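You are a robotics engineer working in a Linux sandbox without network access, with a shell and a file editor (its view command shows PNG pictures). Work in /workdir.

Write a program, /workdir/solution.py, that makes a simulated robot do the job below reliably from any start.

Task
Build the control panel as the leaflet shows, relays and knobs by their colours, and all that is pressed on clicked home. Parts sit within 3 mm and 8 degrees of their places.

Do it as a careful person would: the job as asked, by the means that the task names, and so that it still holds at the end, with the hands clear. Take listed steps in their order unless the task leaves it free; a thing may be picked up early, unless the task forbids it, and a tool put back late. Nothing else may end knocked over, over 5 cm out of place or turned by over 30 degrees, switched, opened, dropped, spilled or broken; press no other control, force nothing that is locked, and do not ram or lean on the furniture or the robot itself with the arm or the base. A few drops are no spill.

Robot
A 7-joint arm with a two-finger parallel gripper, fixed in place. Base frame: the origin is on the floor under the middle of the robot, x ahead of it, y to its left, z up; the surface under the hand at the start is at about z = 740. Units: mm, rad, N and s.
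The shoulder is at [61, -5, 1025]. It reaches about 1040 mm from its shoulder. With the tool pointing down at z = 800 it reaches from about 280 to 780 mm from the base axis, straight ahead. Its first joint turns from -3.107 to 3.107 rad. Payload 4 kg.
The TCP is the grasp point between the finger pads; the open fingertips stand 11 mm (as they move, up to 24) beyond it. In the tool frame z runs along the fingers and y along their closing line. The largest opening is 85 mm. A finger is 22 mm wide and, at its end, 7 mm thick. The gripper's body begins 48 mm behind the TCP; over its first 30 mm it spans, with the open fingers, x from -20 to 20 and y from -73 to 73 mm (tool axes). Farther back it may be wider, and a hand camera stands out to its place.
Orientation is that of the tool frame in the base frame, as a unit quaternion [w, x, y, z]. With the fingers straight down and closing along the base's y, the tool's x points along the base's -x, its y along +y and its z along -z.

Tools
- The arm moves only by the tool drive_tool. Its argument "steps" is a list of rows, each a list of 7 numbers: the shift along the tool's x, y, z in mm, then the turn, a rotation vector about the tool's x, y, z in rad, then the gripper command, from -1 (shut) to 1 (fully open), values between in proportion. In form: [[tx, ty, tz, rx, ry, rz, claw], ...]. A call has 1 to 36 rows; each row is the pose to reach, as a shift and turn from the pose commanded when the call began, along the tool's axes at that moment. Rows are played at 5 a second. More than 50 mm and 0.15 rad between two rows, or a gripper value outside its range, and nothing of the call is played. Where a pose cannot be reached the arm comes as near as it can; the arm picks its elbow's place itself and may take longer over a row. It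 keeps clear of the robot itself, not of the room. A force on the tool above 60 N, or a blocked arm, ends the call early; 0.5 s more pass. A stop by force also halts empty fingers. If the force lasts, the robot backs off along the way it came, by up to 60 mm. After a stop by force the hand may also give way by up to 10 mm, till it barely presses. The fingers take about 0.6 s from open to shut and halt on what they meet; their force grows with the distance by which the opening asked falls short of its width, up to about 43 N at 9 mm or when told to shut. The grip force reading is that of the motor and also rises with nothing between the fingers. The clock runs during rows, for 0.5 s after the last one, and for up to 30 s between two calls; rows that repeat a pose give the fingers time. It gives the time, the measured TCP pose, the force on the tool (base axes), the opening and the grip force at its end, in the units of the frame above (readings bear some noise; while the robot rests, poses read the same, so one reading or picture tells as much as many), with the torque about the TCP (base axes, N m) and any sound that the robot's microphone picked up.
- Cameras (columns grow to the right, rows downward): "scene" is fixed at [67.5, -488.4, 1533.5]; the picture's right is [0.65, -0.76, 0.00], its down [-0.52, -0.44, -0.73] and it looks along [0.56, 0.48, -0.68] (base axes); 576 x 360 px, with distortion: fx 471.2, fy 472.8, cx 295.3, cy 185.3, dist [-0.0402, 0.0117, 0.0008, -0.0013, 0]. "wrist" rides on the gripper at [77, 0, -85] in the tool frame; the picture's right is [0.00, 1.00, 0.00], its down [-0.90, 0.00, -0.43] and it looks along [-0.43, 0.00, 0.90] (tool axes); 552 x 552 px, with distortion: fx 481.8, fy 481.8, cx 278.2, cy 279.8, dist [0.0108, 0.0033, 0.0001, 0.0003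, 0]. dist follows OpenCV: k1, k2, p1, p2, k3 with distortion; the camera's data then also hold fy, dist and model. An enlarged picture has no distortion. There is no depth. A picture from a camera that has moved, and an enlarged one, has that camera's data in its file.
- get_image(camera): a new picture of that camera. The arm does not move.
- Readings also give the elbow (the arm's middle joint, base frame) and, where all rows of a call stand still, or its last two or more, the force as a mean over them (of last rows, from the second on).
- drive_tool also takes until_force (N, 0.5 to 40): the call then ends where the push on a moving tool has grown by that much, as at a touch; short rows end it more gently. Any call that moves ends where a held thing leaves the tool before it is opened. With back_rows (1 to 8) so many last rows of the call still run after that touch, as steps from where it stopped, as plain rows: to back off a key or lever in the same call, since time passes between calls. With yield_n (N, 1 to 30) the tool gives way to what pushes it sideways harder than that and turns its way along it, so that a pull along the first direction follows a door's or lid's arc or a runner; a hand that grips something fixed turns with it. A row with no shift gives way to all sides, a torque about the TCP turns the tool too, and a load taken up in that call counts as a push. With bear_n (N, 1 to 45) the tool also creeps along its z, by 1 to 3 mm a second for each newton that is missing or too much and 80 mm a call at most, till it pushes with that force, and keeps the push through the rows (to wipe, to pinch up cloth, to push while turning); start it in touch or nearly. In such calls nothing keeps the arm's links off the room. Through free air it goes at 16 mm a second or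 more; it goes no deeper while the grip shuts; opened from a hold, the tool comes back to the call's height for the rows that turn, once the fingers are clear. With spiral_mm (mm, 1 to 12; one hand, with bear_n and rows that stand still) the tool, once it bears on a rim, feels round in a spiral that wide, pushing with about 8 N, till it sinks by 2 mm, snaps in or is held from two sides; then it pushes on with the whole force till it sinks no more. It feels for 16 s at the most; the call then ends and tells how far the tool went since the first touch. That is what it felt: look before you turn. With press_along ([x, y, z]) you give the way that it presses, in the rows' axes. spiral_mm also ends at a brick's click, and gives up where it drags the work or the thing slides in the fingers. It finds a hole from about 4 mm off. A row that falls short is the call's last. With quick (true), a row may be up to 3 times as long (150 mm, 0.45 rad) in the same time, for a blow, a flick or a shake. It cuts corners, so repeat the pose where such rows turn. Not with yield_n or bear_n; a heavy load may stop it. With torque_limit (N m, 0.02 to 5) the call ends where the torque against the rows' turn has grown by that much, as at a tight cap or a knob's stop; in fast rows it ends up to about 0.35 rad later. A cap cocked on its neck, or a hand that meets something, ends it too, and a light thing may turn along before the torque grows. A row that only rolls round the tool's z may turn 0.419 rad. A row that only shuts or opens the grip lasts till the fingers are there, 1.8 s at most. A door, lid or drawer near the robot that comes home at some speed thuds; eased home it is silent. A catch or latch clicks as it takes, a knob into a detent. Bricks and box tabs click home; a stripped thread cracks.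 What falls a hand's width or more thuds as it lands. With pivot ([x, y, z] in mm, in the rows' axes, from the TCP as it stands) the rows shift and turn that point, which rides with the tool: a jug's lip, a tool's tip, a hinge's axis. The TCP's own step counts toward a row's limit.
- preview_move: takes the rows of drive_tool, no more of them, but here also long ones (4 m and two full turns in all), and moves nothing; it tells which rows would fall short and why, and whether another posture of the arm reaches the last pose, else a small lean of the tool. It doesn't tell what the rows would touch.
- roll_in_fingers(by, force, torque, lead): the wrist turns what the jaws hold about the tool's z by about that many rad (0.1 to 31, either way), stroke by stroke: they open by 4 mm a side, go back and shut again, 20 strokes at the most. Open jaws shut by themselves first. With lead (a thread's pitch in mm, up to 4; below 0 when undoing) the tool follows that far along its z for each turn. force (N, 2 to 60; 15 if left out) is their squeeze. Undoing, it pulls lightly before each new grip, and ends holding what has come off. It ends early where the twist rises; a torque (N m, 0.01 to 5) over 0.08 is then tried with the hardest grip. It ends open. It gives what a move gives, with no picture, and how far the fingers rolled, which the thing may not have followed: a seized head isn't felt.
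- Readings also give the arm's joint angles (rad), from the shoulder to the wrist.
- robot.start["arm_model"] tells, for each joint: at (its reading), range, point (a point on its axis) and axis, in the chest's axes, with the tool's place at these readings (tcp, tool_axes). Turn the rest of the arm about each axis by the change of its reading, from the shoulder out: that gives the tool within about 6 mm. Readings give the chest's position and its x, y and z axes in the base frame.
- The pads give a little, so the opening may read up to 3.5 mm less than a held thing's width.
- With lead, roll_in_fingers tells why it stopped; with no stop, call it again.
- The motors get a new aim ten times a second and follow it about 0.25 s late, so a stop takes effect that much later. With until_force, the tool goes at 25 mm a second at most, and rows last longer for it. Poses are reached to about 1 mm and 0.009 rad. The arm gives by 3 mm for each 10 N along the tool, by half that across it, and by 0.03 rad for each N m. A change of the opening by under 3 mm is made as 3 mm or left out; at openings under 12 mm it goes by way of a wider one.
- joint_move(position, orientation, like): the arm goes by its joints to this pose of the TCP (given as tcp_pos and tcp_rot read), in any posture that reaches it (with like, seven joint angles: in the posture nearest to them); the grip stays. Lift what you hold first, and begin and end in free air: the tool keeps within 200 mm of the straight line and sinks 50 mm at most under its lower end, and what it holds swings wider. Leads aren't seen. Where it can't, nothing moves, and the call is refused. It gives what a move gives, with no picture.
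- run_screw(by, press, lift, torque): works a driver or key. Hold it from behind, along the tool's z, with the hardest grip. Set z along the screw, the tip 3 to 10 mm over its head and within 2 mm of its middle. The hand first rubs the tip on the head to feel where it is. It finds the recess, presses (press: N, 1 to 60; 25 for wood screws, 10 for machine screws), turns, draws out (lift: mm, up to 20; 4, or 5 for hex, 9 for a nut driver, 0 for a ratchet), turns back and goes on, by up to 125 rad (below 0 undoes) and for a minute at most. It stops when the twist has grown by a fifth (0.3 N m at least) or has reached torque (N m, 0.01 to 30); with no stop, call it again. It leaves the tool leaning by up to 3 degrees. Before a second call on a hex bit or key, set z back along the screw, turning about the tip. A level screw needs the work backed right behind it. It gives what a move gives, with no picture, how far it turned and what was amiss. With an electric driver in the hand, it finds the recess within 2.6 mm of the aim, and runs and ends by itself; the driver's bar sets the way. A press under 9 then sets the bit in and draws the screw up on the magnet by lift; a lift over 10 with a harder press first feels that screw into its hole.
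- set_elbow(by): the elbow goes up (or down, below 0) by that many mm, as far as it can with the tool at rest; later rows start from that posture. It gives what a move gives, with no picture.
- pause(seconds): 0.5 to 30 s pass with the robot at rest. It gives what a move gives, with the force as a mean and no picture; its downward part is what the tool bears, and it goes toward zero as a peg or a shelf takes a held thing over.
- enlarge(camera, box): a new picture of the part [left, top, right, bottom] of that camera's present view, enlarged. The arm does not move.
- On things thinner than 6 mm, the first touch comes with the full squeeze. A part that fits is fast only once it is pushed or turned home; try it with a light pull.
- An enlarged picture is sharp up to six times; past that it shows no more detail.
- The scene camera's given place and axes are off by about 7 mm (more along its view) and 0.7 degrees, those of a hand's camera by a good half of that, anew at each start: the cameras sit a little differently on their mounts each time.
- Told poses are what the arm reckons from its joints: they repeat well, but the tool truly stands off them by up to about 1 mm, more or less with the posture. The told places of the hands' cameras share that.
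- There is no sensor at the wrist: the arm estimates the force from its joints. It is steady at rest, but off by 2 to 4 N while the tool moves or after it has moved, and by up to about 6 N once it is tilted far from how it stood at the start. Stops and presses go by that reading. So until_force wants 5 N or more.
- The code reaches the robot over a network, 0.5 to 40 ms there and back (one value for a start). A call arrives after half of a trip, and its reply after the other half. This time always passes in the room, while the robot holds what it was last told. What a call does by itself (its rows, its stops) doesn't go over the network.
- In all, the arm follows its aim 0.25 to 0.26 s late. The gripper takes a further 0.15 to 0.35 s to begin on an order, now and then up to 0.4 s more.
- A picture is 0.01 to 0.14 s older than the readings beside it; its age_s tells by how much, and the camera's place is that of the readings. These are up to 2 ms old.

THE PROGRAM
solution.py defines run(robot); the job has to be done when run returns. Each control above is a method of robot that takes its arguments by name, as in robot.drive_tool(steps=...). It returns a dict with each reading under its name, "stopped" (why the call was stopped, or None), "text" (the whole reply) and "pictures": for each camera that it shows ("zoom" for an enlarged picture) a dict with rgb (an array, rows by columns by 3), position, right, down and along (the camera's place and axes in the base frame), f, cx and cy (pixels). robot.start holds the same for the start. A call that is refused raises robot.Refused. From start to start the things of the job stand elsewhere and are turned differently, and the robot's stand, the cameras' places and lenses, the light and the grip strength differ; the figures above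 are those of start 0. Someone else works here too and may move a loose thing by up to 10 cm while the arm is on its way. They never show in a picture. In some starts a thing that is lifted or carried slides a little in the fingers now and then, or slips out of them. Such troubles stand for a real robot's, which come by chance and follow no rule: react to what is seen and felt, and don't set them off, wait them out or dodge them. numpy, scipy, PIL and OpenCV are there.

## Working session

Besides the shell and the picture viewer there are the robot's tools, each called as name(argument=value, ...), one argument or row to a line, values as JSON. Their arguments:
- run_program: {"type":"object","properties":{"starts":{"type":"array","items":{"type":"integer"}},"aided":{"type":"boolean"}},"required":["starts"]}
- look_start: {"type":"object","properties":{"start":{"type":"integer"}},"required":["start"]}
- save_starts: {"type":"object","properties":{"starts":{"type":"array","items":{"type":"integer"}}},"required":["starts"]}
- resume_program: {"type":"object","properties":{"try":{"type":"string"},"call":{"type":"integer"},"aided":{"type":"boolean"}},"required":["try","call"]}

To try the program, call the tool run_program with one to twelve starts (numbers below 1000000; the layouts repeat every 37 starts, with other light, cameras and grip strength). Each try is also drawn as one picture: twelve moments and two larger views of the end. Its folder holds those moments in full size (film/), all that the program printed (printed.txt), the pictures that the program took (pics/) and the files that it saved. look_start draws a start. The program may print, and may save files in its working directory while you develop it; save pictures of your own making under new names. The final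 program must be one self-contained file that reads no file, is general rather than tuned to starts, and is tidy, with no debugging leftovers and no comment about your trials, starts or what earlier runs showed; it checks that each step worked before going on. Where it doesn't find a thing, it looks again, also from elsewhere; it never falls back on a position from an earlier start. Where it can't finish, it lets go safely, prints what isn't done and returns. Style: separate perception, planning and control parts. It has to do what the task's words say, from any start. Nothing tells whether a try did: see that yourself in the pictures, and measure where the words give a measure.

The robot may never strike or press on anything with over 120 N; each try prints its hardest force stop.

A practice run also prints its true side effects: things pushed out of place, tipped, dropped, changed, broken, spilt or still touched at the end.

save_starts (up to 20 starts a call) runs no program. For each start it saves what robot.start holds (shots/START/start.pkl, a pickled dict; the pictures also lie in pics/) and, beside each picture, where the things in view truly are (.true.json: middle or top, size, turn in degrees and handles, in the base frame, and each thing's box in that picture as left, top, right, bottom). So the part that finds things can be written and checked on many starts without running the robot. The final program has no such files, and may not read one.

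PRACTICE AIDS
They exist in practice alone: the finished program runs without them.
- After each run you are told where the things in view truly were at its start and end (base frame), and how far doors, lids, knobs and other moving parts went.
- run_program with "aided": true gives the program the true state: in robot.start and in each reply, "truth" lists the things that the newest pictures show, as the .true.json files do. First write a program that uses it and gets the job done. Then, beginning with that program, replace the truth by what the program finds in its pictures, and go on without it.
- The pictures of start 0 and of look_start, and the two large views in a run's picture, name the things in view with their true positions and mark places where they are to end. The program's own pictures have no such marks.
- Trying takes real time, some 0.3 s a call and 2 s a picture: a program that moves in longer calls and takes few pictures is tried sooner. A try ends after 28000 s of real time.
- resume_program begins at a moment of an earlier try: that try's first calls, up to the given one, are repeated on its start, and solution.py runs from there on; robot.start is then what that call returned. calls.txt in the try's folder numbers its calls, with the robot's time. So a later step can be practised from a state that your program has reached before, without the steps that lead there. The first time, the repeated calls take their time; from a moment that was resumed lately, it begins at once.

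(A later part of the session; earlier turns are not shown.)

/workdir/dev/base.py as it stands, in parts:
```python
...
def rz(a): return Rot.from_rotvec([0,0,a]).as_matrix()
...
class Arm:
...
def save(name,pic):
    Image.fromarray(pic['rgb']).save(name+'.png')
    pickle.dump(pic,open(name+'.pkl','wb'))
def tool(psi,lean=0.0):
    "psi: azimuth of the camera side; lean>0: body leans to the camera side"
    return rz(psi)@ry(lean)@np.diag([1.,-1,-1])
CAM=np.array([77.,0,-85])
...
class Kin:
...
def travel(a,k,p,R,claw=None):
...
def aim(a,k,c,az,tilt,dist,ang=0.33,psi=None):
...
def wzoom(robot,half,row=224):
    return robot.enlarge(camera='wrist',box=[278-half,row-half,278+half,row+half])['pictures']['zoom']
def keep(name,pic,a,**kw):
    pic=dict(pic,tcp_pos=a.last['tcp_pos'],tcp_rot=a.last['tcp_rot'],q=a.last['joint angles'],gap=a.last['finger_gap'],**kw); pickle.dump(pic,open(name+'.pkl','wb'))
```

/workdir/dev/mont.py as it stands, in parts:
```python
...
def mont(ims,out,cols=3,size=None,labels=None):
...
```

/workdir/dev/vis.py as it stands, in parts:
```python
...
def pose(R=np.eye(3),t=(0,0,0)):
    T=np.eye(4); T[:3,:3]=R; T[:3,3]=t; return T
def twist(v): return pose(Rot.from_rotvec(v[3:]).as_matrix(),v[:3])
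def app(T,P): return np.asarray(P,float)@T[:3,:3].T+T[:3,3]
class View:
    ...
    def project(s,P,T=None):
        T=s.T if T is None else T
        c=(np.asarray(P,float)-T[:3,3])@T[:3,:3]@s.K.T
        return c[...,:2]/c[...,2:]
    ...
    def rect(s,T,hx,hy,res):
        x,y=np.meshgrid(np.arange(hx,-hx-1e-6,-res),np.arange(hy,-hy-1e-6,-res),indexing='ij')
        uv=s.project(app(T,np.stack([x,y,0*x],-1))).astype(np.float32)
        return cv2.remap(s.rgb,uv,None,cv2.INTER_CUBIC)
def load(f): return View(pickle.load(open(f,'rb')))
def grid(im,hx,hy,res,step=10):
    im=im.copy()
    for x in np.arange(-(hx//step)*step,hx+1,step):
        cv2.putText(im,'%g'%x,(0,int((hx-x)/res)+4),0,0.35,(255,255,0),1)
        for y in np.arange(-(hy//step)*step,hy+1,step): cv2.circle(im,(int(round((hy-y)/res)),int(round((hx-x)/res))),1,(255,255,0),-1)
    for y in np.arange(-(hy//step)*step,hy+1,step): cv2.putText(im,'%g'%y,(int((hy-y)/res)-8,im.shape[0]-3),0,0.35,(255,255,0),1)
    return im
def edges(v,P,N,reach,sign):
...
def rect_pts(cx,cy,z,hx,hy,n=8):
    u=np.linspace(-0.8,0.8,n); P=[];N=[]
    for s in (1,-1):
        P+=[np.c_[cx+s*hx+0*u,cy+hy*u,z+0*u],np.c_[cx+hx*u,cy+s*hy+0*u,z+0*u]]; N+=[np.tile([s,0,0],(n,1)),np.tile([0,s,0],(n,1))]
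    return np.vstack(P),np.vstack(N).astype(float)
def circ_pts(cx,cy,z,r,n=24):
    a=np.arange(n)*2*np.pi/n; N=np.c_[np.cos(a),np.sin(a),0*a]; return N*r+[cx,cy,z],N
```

View /workdir/view/a.png

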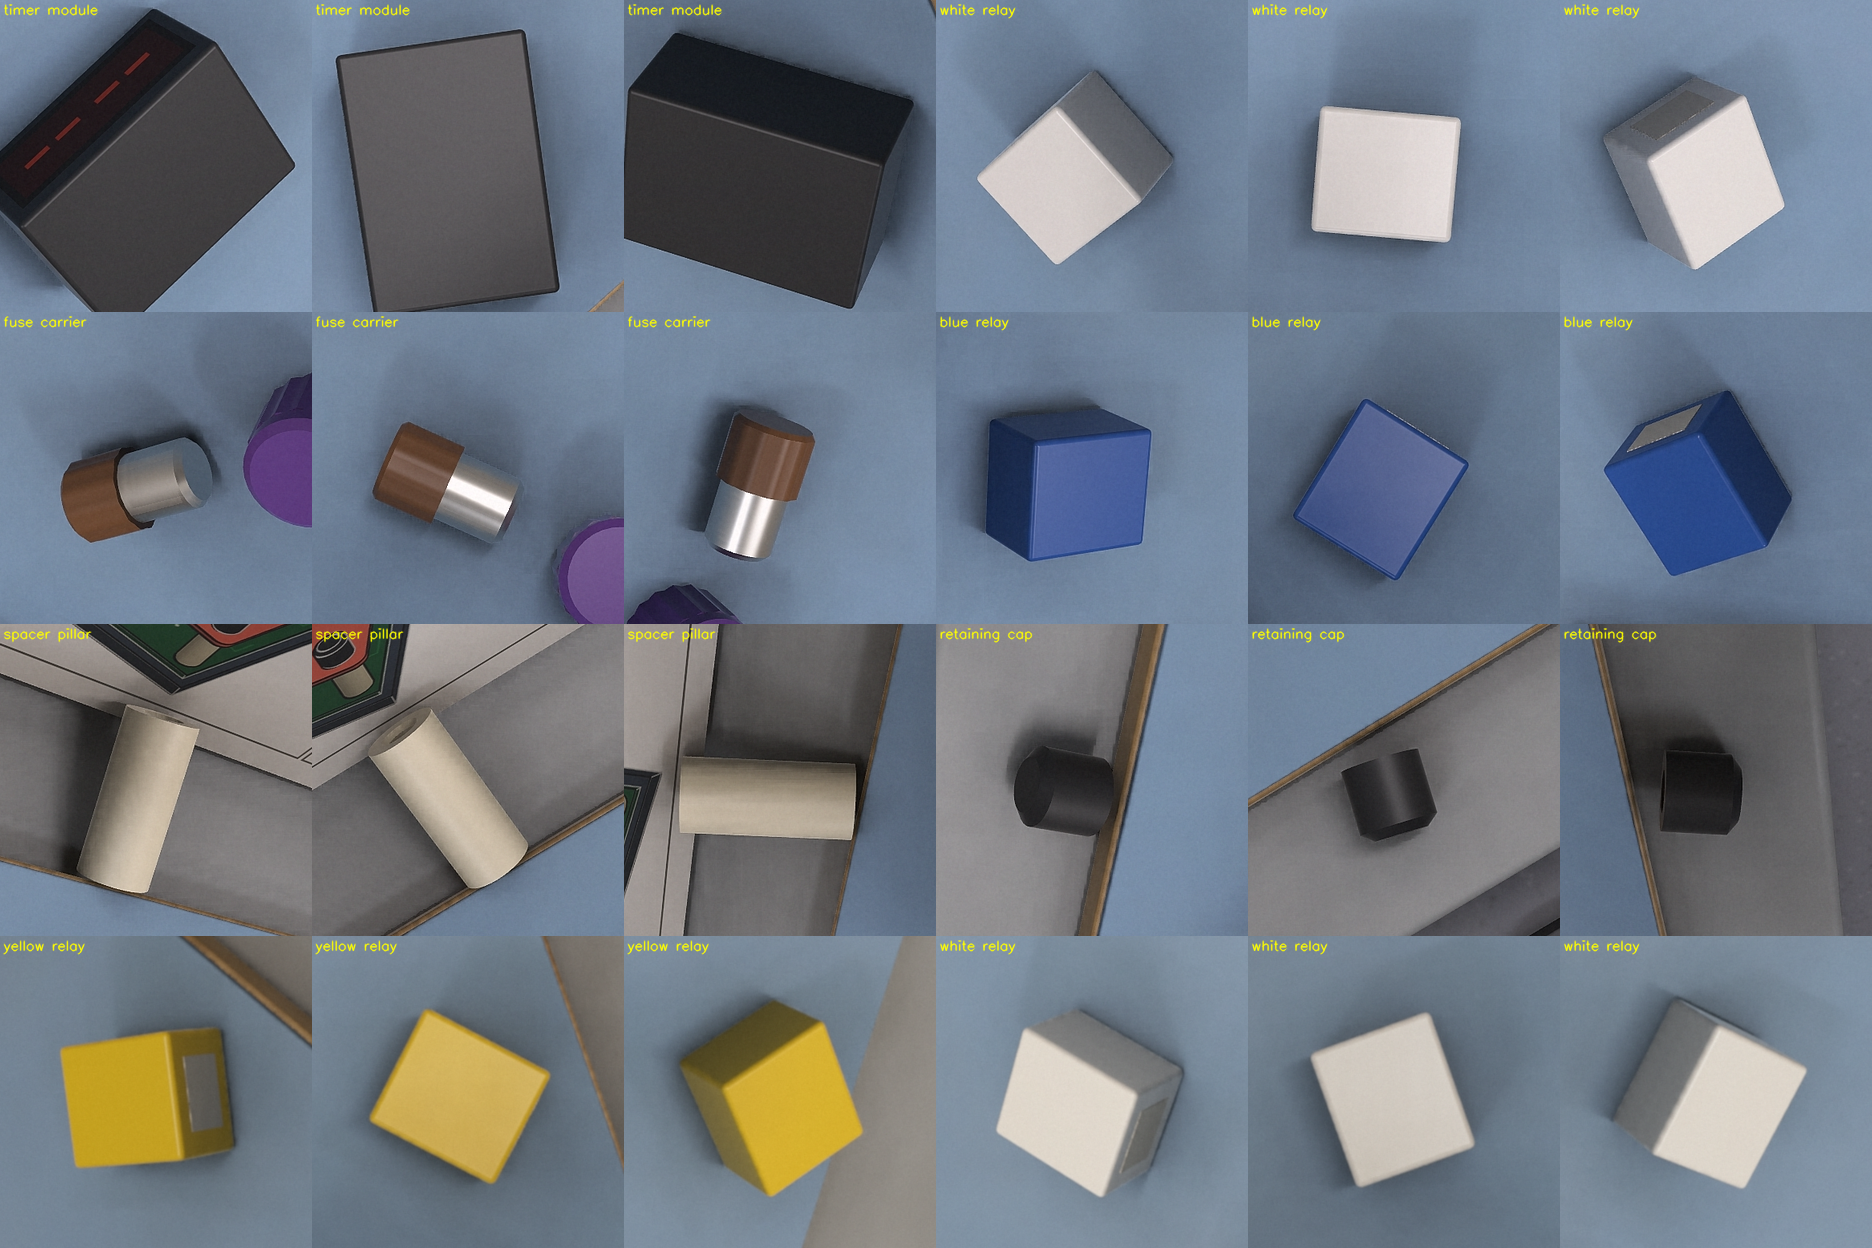

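```bash
cd /workdir && cat > dev/cal_first.py <<'EOF'
import sys,glob; sys.path.insert(0,'dev')
from vis import *; from mont import mont
from PIL import Image
np.set_printoptions(precision=3,suppress=True,linewidth=190)
res=0.5
tm=np.zeros((81,341),np.float32)
for y in (-66,-22,22,66):
    c=170+y*2; tm[40-32:40+33,c-26:c+27]=1; tm[40-26:40+27,c-20:c+21]=-0.3
def model(x):
    P=[];N=[];S=[]
    for y in (-66,-22,22,66):
        for hx,hy,s in ((x[12],x[13],-1),(x[14],x[15],1)):
            p,n=rect_pts(0,y,0,hx,hy); P.append(p);N.append(n);S+=[s]*len(p)
    T=twist(x[6:12]); return app(T,np.vstack(P)),np.vstack(N)@T[:3,:3].T,np.array(S)
for st,B in ((0,(618,-10)),(3,(635,11)),(5,(635,103)),(6,(596,14)),(11,(483,53))):
    V=[load(f) for f in sorted(glob.glob(f'runs/008_start{st}/cal*.pkl'))]
    cs=[]
    for v in V:
        im=v.rect(pose(t=[*B,775]),60,130,res)[...,0].astype(np.float32)
        m=cv2.matchTemplate(im,tm,cv2.TM_CCOEFF_NORMED); _,b,_,l=cv2.minMaxLoc(m)
        c=np.array([B[0]+60-(l[1]+40)*res,B[1]+130-(l[0]+170)*res,775]); cs.append(v.project(c))
    def r0(x): return np.r_[np.concatenate([v.project(x[6:],v.told@twist(x[:6]))-c for v,c in zip(V,cs)]),x[:3]/4,x[3:6]/0.007]
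    x=least_squares(r0,np.r_[np.zeros(6),650,0,770]).x
    x=np.r_[x,0,0,0,15.7,12.7,13.5,10.5,1,0,0]
    for reach in (3,2,1.5,1.5):
        P,N,S=model(x)
        for v in V: v.T=v.told@twist(x[:6])
        E=[edges(v,P,N,reach,S) for v in V]
        def r1(x,w=1e3):
            P,_,_=model(x)
            return np.concatenate([((((v.project(P,v.told@twist(x[:6]))-276)*x[16]+276+x[17:19]-e)*n).sum(1))[ok] for v,(e,n,ok) in zip(V,E)]+[(x[16:]-[1,0,0])*w*np.array([100,1,1])])
        s=least_squares(r1,x,loss='soft_l1',f_scale=0.3,x_scale='jac'); x=s.x
    print(st,len(V),round(np.std(s.fun),3),x[:16])
    s=least_squares(r1,x,loss='soft_l1',f_scale=0.3,x_scale='jac',args=(0,)); print('   free',round(np.std(s.fun),3),s.x[:9],s.x[16:],V[0].K[:2,2],V[0].raw['dist'][:2])
    P,N,S=model(x); out=[]
    for v,(e,n,ok) in zip(V,E):
        v.T=v.told@twist(x[:6])
        s=least_squares(lambda d:(((v.project(P+d)-e)*n).sum(1))[ok],np.zeros(3),loss='soft_l1',f_scale=0.3); out.append(np.round(s.x,2))
    print('   ',*out)
    M=[np.linalg.inv(pose(Rot.from_quat(np.roll(v.raw['tcp_rot'],-1)).as_matrix(),v.raw['tcp_pos']))@v.told for v in V]
    print('    mount',np.mean([m[:3,3] for m in M],0),np.std([m[:3,3] for m in M],0),np.mean([m[:3,:3] for m in M],0).round(4).T.ravel().tolist())
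    np.save(f'runs/008_start{st}/cal.npy',x)
EOF
python3 dev/cal_first.py; python3 -c "
import sys,glob; sys.path.insert(0,'dev')
from vis import *; from mont import mont
mont([pickle.load(open(f'runs/008_start{s}/sur{i}.pkl','rb'))['rgb'] for s in (6,) for i in (4,5,6,7,3,2,1,0)]+[pickle.load(open(f'runs/008_start{s}/leaf.pkl','rb'))['rgb'] for s in (3,5,6,11)],'view/a.png',4,480)"
```

```text
0 7 0.391 [  2.271   0.129  -0.843   0.004  -0.004  -0.003 626.691   7.305 776.442  -0.001   0.002   0.007  15.677  12.654  13.516  10.455]
   free 0.384 [  2.258   0.375  -3.956   0.002  -0.005  -0.003 626.711   7.317 776.341] [ 1.013 -0.804  1.598] [278.2 279.8] [0.011 0.003]
    [-0.06 -0.1   0.37] [ 0.03 -0.18 -0.18] [-0.33 -0.07  0.25] [-0.07 -0.01 -0.11] [0.11 0.09 0.06] [-0.18  0.    0.07] [ 0.31  0.1  -0.03]
    mount [ 77.283  -0.322 -85.678] [0.193 0.162 0.101] [0.0003, 1.0, -0.0001, -0.9028, 0.0002, -0.4301, -0.4301, 0.0003, 0.9028]
3 7 0.422 [ -4.396   0.418  -3.508  -0.004  -0.001  -0.006 626.817   8.13  776.007  -0.001   0.001   0.009  15.611  12.611  13.563  10.473]
   free 0.399 [ -4.3     0.918  -8.98   -0.013   0.004  -0.005 626.861   8.128 775.825] [1.021 2.641 5.764] [278.2 279.8] [0.011 0.003]
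    [0.03 0.14 0.43] [ 0.01 -0.39 -0.3 ] [-0.37  0.22  0.37] [ 0.08 -0.11  0.07] [ 0.09 -0.05  0.18] [-0.33 -0.05 -0.14] [ 0.04  0.32 -0.52]
    mount [ 77.299  -0.258 -85.648] [0.071 0.181 0.16 ] [-0.0006, 1.0, -0.0, -0.9025, -0.0005, -0.4307, -0.4307, -0.0002, 0.9025]
5 7 0.354 [  0.137  -2.156  -4.01   -0.004  -0.001  -0.01  627.077 107.243 776.117  -0.003   0.003   0.008  15.494  12.484  13.681  10.675]
   free 0.349 [  0.092  -1.894  -6.322  -0.009  -0.002  -0.01  627.096 107.241 776.044] [ 1.009 -0.721  3.285] [278.2 279.8] [0.011 0.003]
    [0.3  0.14 0.25] [-0.13 -0.28 -0.29] [-0.22  0.02  0.08] [0.04 0.03 0.08] [0.04 0.08 0.15] [-0.1  -0.24  0.11] [-0.06  0.15 -0.31]
    mount [ 77.332  -0.259 -85.676] [0.184 0.107 0.171] [-0.0005, 1.0, -0.0008, -0.9025, -0.0008, -0.4306, -0.4306, 0.0005, 0.9025]
6 7 0.896 [ 14.905  -0.118  -2.397  -0.005  -0.066   0.034 573.896   5.224 788.738   0.006   0.028  -0.021  16.188  13.084  13.962  10.556]
   free 0.896 [ 15.292   0.     -4.134  -0.007  -0.063   0.034 573.919   5.241 788.663] [1.008 1.842 1.627] [278.2 279.8] [0.011 0.003]
    [ 0.   -0.12  1.04] [-0.24 -0.14 -0.16] [-0.45  0.25  0.66] [-0.27  0.15  1.17] [ 0.32  0.01 -0.67] [0.   0.   0.16] [ 0.05  0.13 -0.29]
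    mount [ 77.286  -0.301 -85.702] [0.174 0.14  0.207] [0.0004, 1.0, -0.0004, -0.9027, 0.0002, -0.4303, -0.4303, 0.0006, 0.9027]
11 5 0.628 [ -0.213  -1.377  11.495  -0.001   0.008  -0.018 476.425  56.74  775.969  -0.013   0.015   0.017  15.683  12.608  13.768  10.401]
   free 0.599 [ -0.53   -1.809  17.428   0.002   0.005  -0.021 476.39   56.725 776.117] [ 0.974 -2.307 -2.381] [278.2 279.8] [0.011 0.003]
    [-0.01 -0.26 -0.25] [-0.03 -0.05 -0.15] [ 0.08 -0.07 -0.23] [-0.08 -0.02  0.25] [ 0.05 -0.24  0.74]
    mount [ 77.291  -0.162 -85.766] [0.065 0.185 0.184] [-0.0008, 1.0, 0.0007, -0.9025, -0.0004, -0.4308, -0.4308, -0.001, 0.9025]
```

View /workdir/view/a.png

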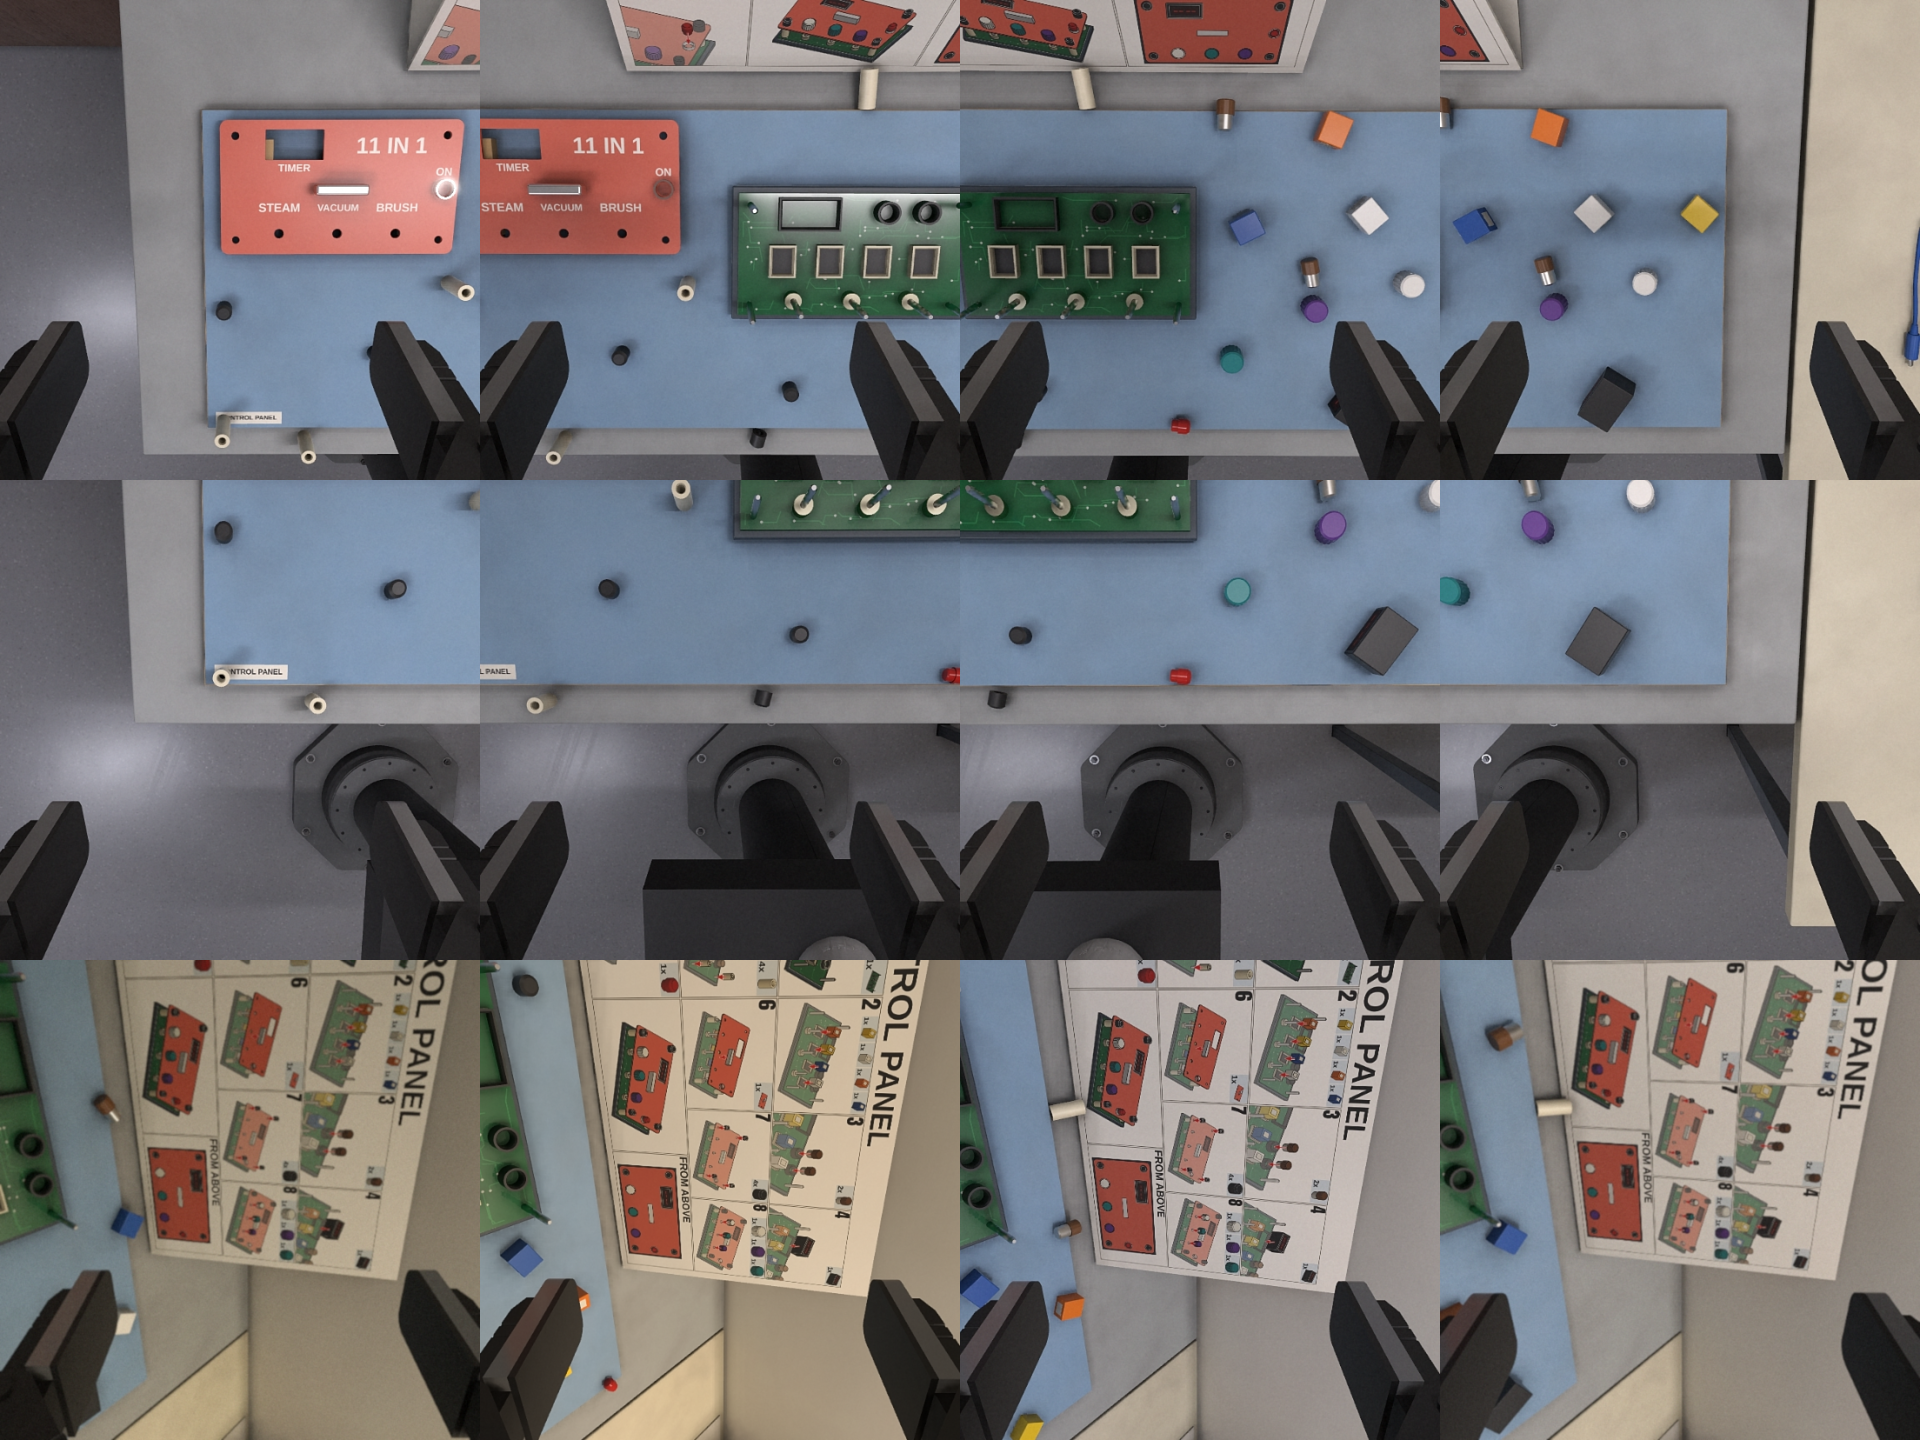

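```bash
cd /workdir && cat > /tmp/b2.py <<'EOF'
import sys,glob; sys.path.insert(0,'dev')
from vis import *; from mont import mont
x=np.load('runs/008_start0/cal.npy')
V=[load(f) for f in sorted(glob.glob('runs/005_start0/b[0-9]*.pkl'))]
for v in V: v.T=v.told@twist(np.r_[x[:3],x[3:6]+0.006*np.array([0,-0.43,0.9])])
ims=[]
for z in (763,766,776,818):
    im=np.median([v.rect(pose(t=[633,7.2,z]),72,120,0.25) for v in V],0).astype(np.uint8); ims.append(grid(im,72,120,0.25))
mont(ims,'view/a.png',2,961,['763','766','776','818'])
EOF
python3 /tmp/b2.py
```

```text
(no output)
```

View /workdir/view/a.png

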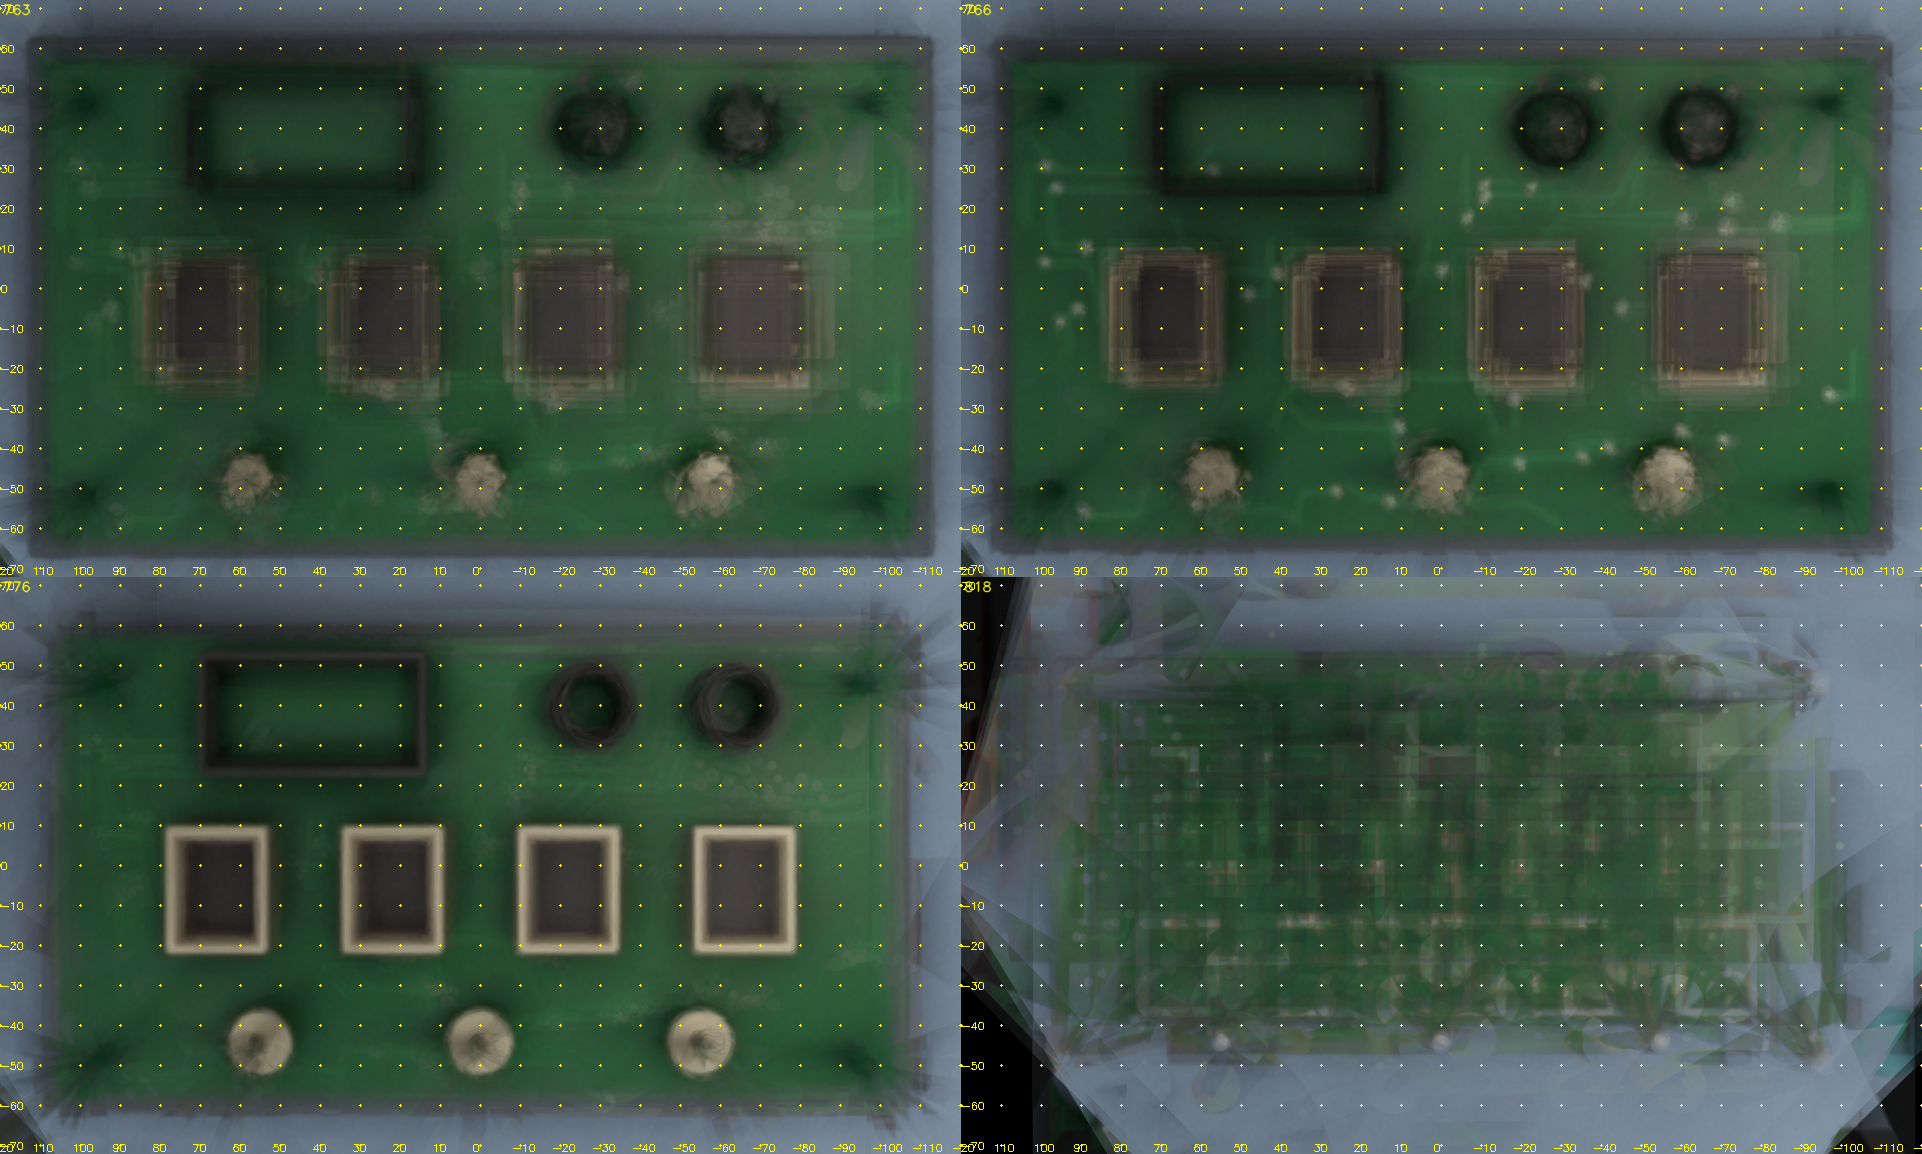

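```bash
cd /workdir && cat > /tmp/b3.py <<'EOF'
import sys,glob; sys.path.insert(0,'dev')
from vis import *; from mont import mont
np.set_printoptions(precision=2,suppress=True,linewidth=190)
V=[]
for st,pat in ((0,'005_start0/b[0-9]*'),(0,'008_start0/cal*'),(3,'008_start3/cal*'),(5,'008_start5/cal*')):
    x=np.load(f'runs/008_start{st}/cal.npy'); B=twist(x[6:12])@pose(t=[6,0,-26])
    for f in sorted(glob.glob(f'runs/{pat}.pkl')):
        v=load(f); v.T=np.linalg.inv(B)@v.told@twist(x[:6]); v.st=st; v.f=f; V.append(v)
F={}
for y in (-66,-22,22,66):
    F[f'so{y}']=['r',[-6,y,26,15.6,12.6],-1,0]; F[f'si{y}']=['r',[-6,y,26,13.55,10.55],1,0]
for y in (-55,0,55): F[f'pot{y}']=['c',[-44,y,26,8],-1,1]; F[f'tip{y}']=['c',[-44,y,68,1.8],-1,2]
for y in (-28,-64): F[f'fo{y}']=['c',[40,y,29,10],0,1]; F[f'fi{y}']=['c',[40,y,29,8.2],1,2]
F['to']=['r',[38,42,26,15.4,28.4],0,1]; F['ti']=['r',[38,42,26,13.6,26.6],1,2]
F['pcb']=['r',[0,0,17,58,106],0,1]; F['base']=['r',[0,0,14,62,110],1,1]
for a in (-47,47):
    for b in (-95,95): F[f'stud{a}{b}']=['c',[a,b,65,1.6],-1,2]
def pts(k,p): return rect_pts(*p,n=8 if p[4]<20 else 20) if k=='r' else circ_pts(*p,n=24 if p[3]>3 else 12)
for it,reach in enumerate((3,2.5,2,1.5,1.5,1.2,1.2)):
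    use=[f for f in F.values() if f[3]==0 or (it>1 and f[3]==1)]
    PN=[pts(f[0],f[1]) for f in use]; P=np.vstack([p for p,n in PN]); N=np.vstack([n for p,n in PN]); S=np.concatenate([[f[2]]*len(p) for f,(p,n) in zip(use,PN)])
    for v in V:
        e,n,ok=edges(v,P,N,reach,S)
        d=least_squares(lambda d:(((v.project(app(twist(d),P))-e)*n).sum(1))[ok],np.zeros(6),loss='cauchy',f_scale=0.3,x_scale=[1,1,1,.01,.01,.01]).x
        v.T=np.linalg.inv(twist(d))@v.T
    for name,f in F.items():
        if not f[3]: continue
        p,N=pts(f[0],f[1]); E=[edges(v,p,N,reach,np.full(len(p),f[2])) for v in V]
        s=least_squares(lambda x:np.concatenate([(((v.project(pts(f[0],x)[0])-e)*n).sum(1))[ok] for v,(e,n,ok) in zip(V,E)]),f[1],loss='cauchy',f_scale=0.3); f[1]=s.x
        if it==6: print(name,s.x,round(np.median(abs(s.fun)),2))
for st,B in ((0,[633,7,750]),(3,[633,7,750]),(5,[633,107,750])):
    W=[v for v in V if v.st==st]
    def r(x):
        D=[twist(x[6:])@v.T@np.linalg.inv(v.told@twist(x[:6])) for v in W]
        return np.array([np.r_[(app(d,x[6:9]+[0,0,25])-x[6:9]-[0,0,25])/0.3,Rot.from_matrix(d[:3,:3]).as_rotvec()/0.001] for d in D])
    s=least_squares(lambda x:r(x).ravel(),np.r_[np.zeros(6),B,0,0,0]); print(st,s.x*np.tile([1,1,1,1e3,1e3,1e3],2)); print((r(s.x)*[.3,.3,.3,1,1,1])[-9:])
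EOF
python3 /tmp/b3.py
```

```text
pot-55 [-43.99 -55.01  26.79   8.16] 0.13
tip-55 [-44.05 -55.03  66.32   1.86] 0.15
pot0 [-44.    -0.03  26.75   8.15] 0.13
tip0 [-44.06  -0.01  66.31   1.84] 0.16
pot55 [-43.98  54.96  26.75   8.15] 0.13
tip55 [-44.05  55.    66.3    1.84] 0.18
fo-28 [ 39.31 -28.07  28.36   9.25] 0.45
fi-28 [ 39.96 -27.96  30.08   8.37] 0.21
fo-64 [ 40.02 -63.71  28.05   9.13] 0.54
fi-64 [ 39.94 -63.97  30.07   8.4 ] 0.22
to [37.96 41.99 25.79 15.46 28.47] 0.16
ti [37.96 42.01 25.72 13.75 26.72] 0.17
pcb [ -0.33  -0.02  17.96  57.15 106.86] 0.23
base [  0.96  -0.04  12.91  61.94 112.95] 0.15
stud-47-95 [-46.89 -95.71  61.49   0.15] 0.51
stud-4795 [-47.52  96.15  62.56  -0.2 ] 0.41
stud47-95 [ 45.84 -95.94  65.04   1.6 ] 0.21
stud4795 [45.94 95.97 65.06  1.65] 0.23
0 [  2.57  -0.34  -0.71   2.52  -5.5    2.62 632.85   7.14 750.32  -0.37   1.23   0.98]
[[-0.08 -0.02  0.14 -1.04 -0.2   0.1 ]
 [-0.03  0.1   0.14 -1.66 -0.73  1.38]
 [ 0.12 -0.08  0.03  1.85  0.11 -0.87]
 [ 0.06  0.13  0.05  0.66  0.77 -0.21]
 [ 0.08 -0.08 -0.01  0.32 -0.37 -0.36]
 [ 0.22 -0.1   0.02  0.08 -1.04  0.16]
 [ 0.01 -0.16 -0.14  0.59 -0.89  0.56]
 [ 0.06 -0.15  0.03  0.1   0.91 -0.26]
 [-0.2   0.06 -0.41  0.55 -0.74 -1.11]]
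3 [ -4.07   0.72  -3.42  -2.7   -2.5   -0.48 632.73   8.19 750.    -0.29   1.73   3.45]
[[-0.02 -0.16 -0.08 -0.08  2.38 -0.02]
 [ 0.03  0.15 -0.05 -2.22 -0.48 -0.64]
 [ 0.15 -0.22 -0.03  1.57  0.09  0.03]
 [-0.08  0.12 -0.15 -0.38 -0.24 -0.49]
 [-0.18  0.05 -0.07  0.67 -0.09  1.01]
 [ 0.18  0.05  0.4  -1.32 -0.89  0.37]
 [-0.08  0.01 -0.03  1.78 -0.77 -0.25]]
5 [  0.32  -1.59  -3.95  -1.4   -2.32  -3.99 633.08 107.26 750.23  -0.96   0.82   2.5 ]
[[-0.33 -0.16 -0.02  0.74 -1.42 -0.7 ]
 [ 0.23  0.07 -0.04 -0.87  0.93  0.01]
 [ 0.1  -0.02  0.1   0.81  0.61  0.09]
 [-0.02 -0.01 -0.12 -1.39 -1.06  0.5 ]
 [-0.12 -0.17  0.02  0.78  0.68  0.07]
 [ 0.03  0.22  0.05 -0.44  0.12 -0.08]
 [ 0.11  0.08  0.    0.36  0.14  0.11]]
```

```bash
cd /workdir
cat dev/base.py > solution.py; cat >> solution.py <<'EOF'
def run(robot):
    a=Arm(robot); k=Kin(robot.start)
    for i,(n,c) in enumerate([('teal knob',[472,-142,759]),('purple knob',[526,-223,759]),('white knob',[552,-314,759]),('lamp',[396,-90,757]),('ring',[643,181,766]),('handle',[643,279,770]),('hole',[597,183,763])]):
        ph=np.arctan2(c[1],c[0]-60)+np.pi
        for j,(az,tilt) in enumerate([(ph-1.3,0.75),(0,0),(ph+1.3,0.75)][::1 if i%2 else -1]):
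            if aim(a,k,c,az,tilt,260):
                keep(f'part{i}_{j}',wzoom(robot,100),a,thing=dict(name=n,centre=c),now=a.last['truth'])
        if i==3: print(robot.get_image(camera='scene')['truth'][-1:],robot.get_image(camera='wrist')['truth'][-2:])
    for j,dy in enumerate((-70,70)):
        for psi,lean in ((0,-1.1),):
            R=rz(-dy/450)@tool(psi,lean); cam=np.array([430,-20+dy,1150.])
            if travel(a,k,cam-R@CAM,R): keep(f'leaf{j}',robot.get_image(camera='wrist')['pictures']['wrist'],a); print(a.last['joint angles'])
EOF
```

```text
(no output)
```

run_program(
  starts=[6],
  aided=true,
)

```text
start 6: the program ran to its end; ended at 61 s after 46 calls; force stops 0; side effects: none; picture: runs/009_start6/film.png
truly, at the start (base frame, mm): spacer pillar middle [549.0, 163.0, 767.0], turned 116.0 degrees; spacer pillar middle [734.0, -3.0, 752.0], turned 94.0 degrees; spacer pillar middle [370.0, 301.0, 757.0], turned 33.0 degrees; spacer pillar middle [396.0, 389.0, 767.0], turned 130.0 degrees; faceplate middle [643.0, 279.0, 769.0], turned -90.0 degrees; blue relay middle [608.0, -154.0, 759.0], turned 80.0 degrees; orange relay middle [697.0, -230.0, 759.0], turned -12.0 degrees; white relay middle [620.0, -267.0, 759.0], turned -100.0 degrees; yellow relay middle [619.0, -366.0, 759.0], turned 31.0 degrees; fuse carrier middle [710.0, -131.0, 758.0], turned 177.0 degrees; fuse carrier middle [563.0, -218.0, 758.0], turned -169.0 degrees; timer module middle [428.0, -273.0, 762.0], turned 146.0 degrees; retaining cap middle [434.0, 58.0, 757.0], turned -172.0 degrees; retaining cap middle [373.0, 90.0, 748.0], turned 69.0 degrees; retaining cap middle [474.0, 232.0, 757.0], turned -55.0 degrees; retaining cap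 middle [522.0, 387.0, 757.0], turned -120.0 degrees
truly, at the end (base frame, mm): spacer pillar middle [549.0, 163.0, 767.0], turned 116.0 degrees; spacer pillar middle [734.0, -3.0, 752.0], turned 94.0 degrees; spacer pillar middle [370.0, 301.0, 757.0], turned 33.0 degrees; spacer pillar middle [396.0, 389.0, 767.0], turned 130.0 degrees; faceplate middle [643.0, 279.0, 769.0], turned -90.0 degrees; blue relay middle [608.0, -154.0, 759.0], turned 80.0 degrees; orange relay middle [697.0, -230.0, 759.0], turned -12.0 degrees; white relay middle [620.0, -267.0, 759.0], turned -100.0 degrees; fuse carrier middle [710.0, -131.0, 758.0], turned 177.0 degrees; fuse carrier middle [563.0, -218.0, 758.0], turned -169.0 degrees; timer module middle [428.0, -273.0, 762.0], turned 146.0 degrees; retaining cap middle [434.0, 58.0, 757.0], turned -172.0 degrees; retaining cap middle [373.0, 90.0, 748.0], turned 69.0 degrees; retaining cap middle [474.0, 232.0, 757.0], turned -55.0 degrees; retaining cap middle [522.0, 387.0, 757.0], turned -120.0 degrees; teal knob middle [472.0, -142.0, 759.0], turned 89.0 degrees
[{'name': 'retaining cap', 'centre': [522.0, 387.0, 757.0], 'size': [16.0, 16.0, 15.0], 'yaw': -120.0, 'tilt': 0, 'foot_top_z': [750.0, 765.0]}] [{'name': 'retaining cap', 'centre': [474.0, 232.0, 757.0], 'size': [16.0, 16.0, 15.0], 'yaw': -55.0, 'tilt': 0, 'foot_top_z': [750.0, 765.0]}, {'name': 'retaining cap', 'centre': [522.0, 387.0, 757.0], 'size': [16.0, 16.0, 15.0], 'yaw': -120.0, 'tilt': 0, 'foot_top_z': [750.0, 765.0]}]
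[-1.881, 0.759, -1.777, 2.501, -0.599, -0.323, 1.312]
no ik [ 470.3327786    43.67491256 1042.82136295] [ 0.55183888 -0.02519977  0.          2.5828795   2.06903712  0.71990365
 -2.56712799]
```

```bash
cd /workdir && python3 -c "
import sys,glob; sys.path.insert(0,'dev')
from vis import *; from mont import mont
L=lambda f:pickle.load(open(f,'rb'))['rgb']
mont([L(f'runs/009_start6/part{i}_{j}.pkl')[120:432,120:432] for i in (0,2,3,4,5,6) for j in range(3)],'view/a.png',6,312)"
```

```text
(no output)
```

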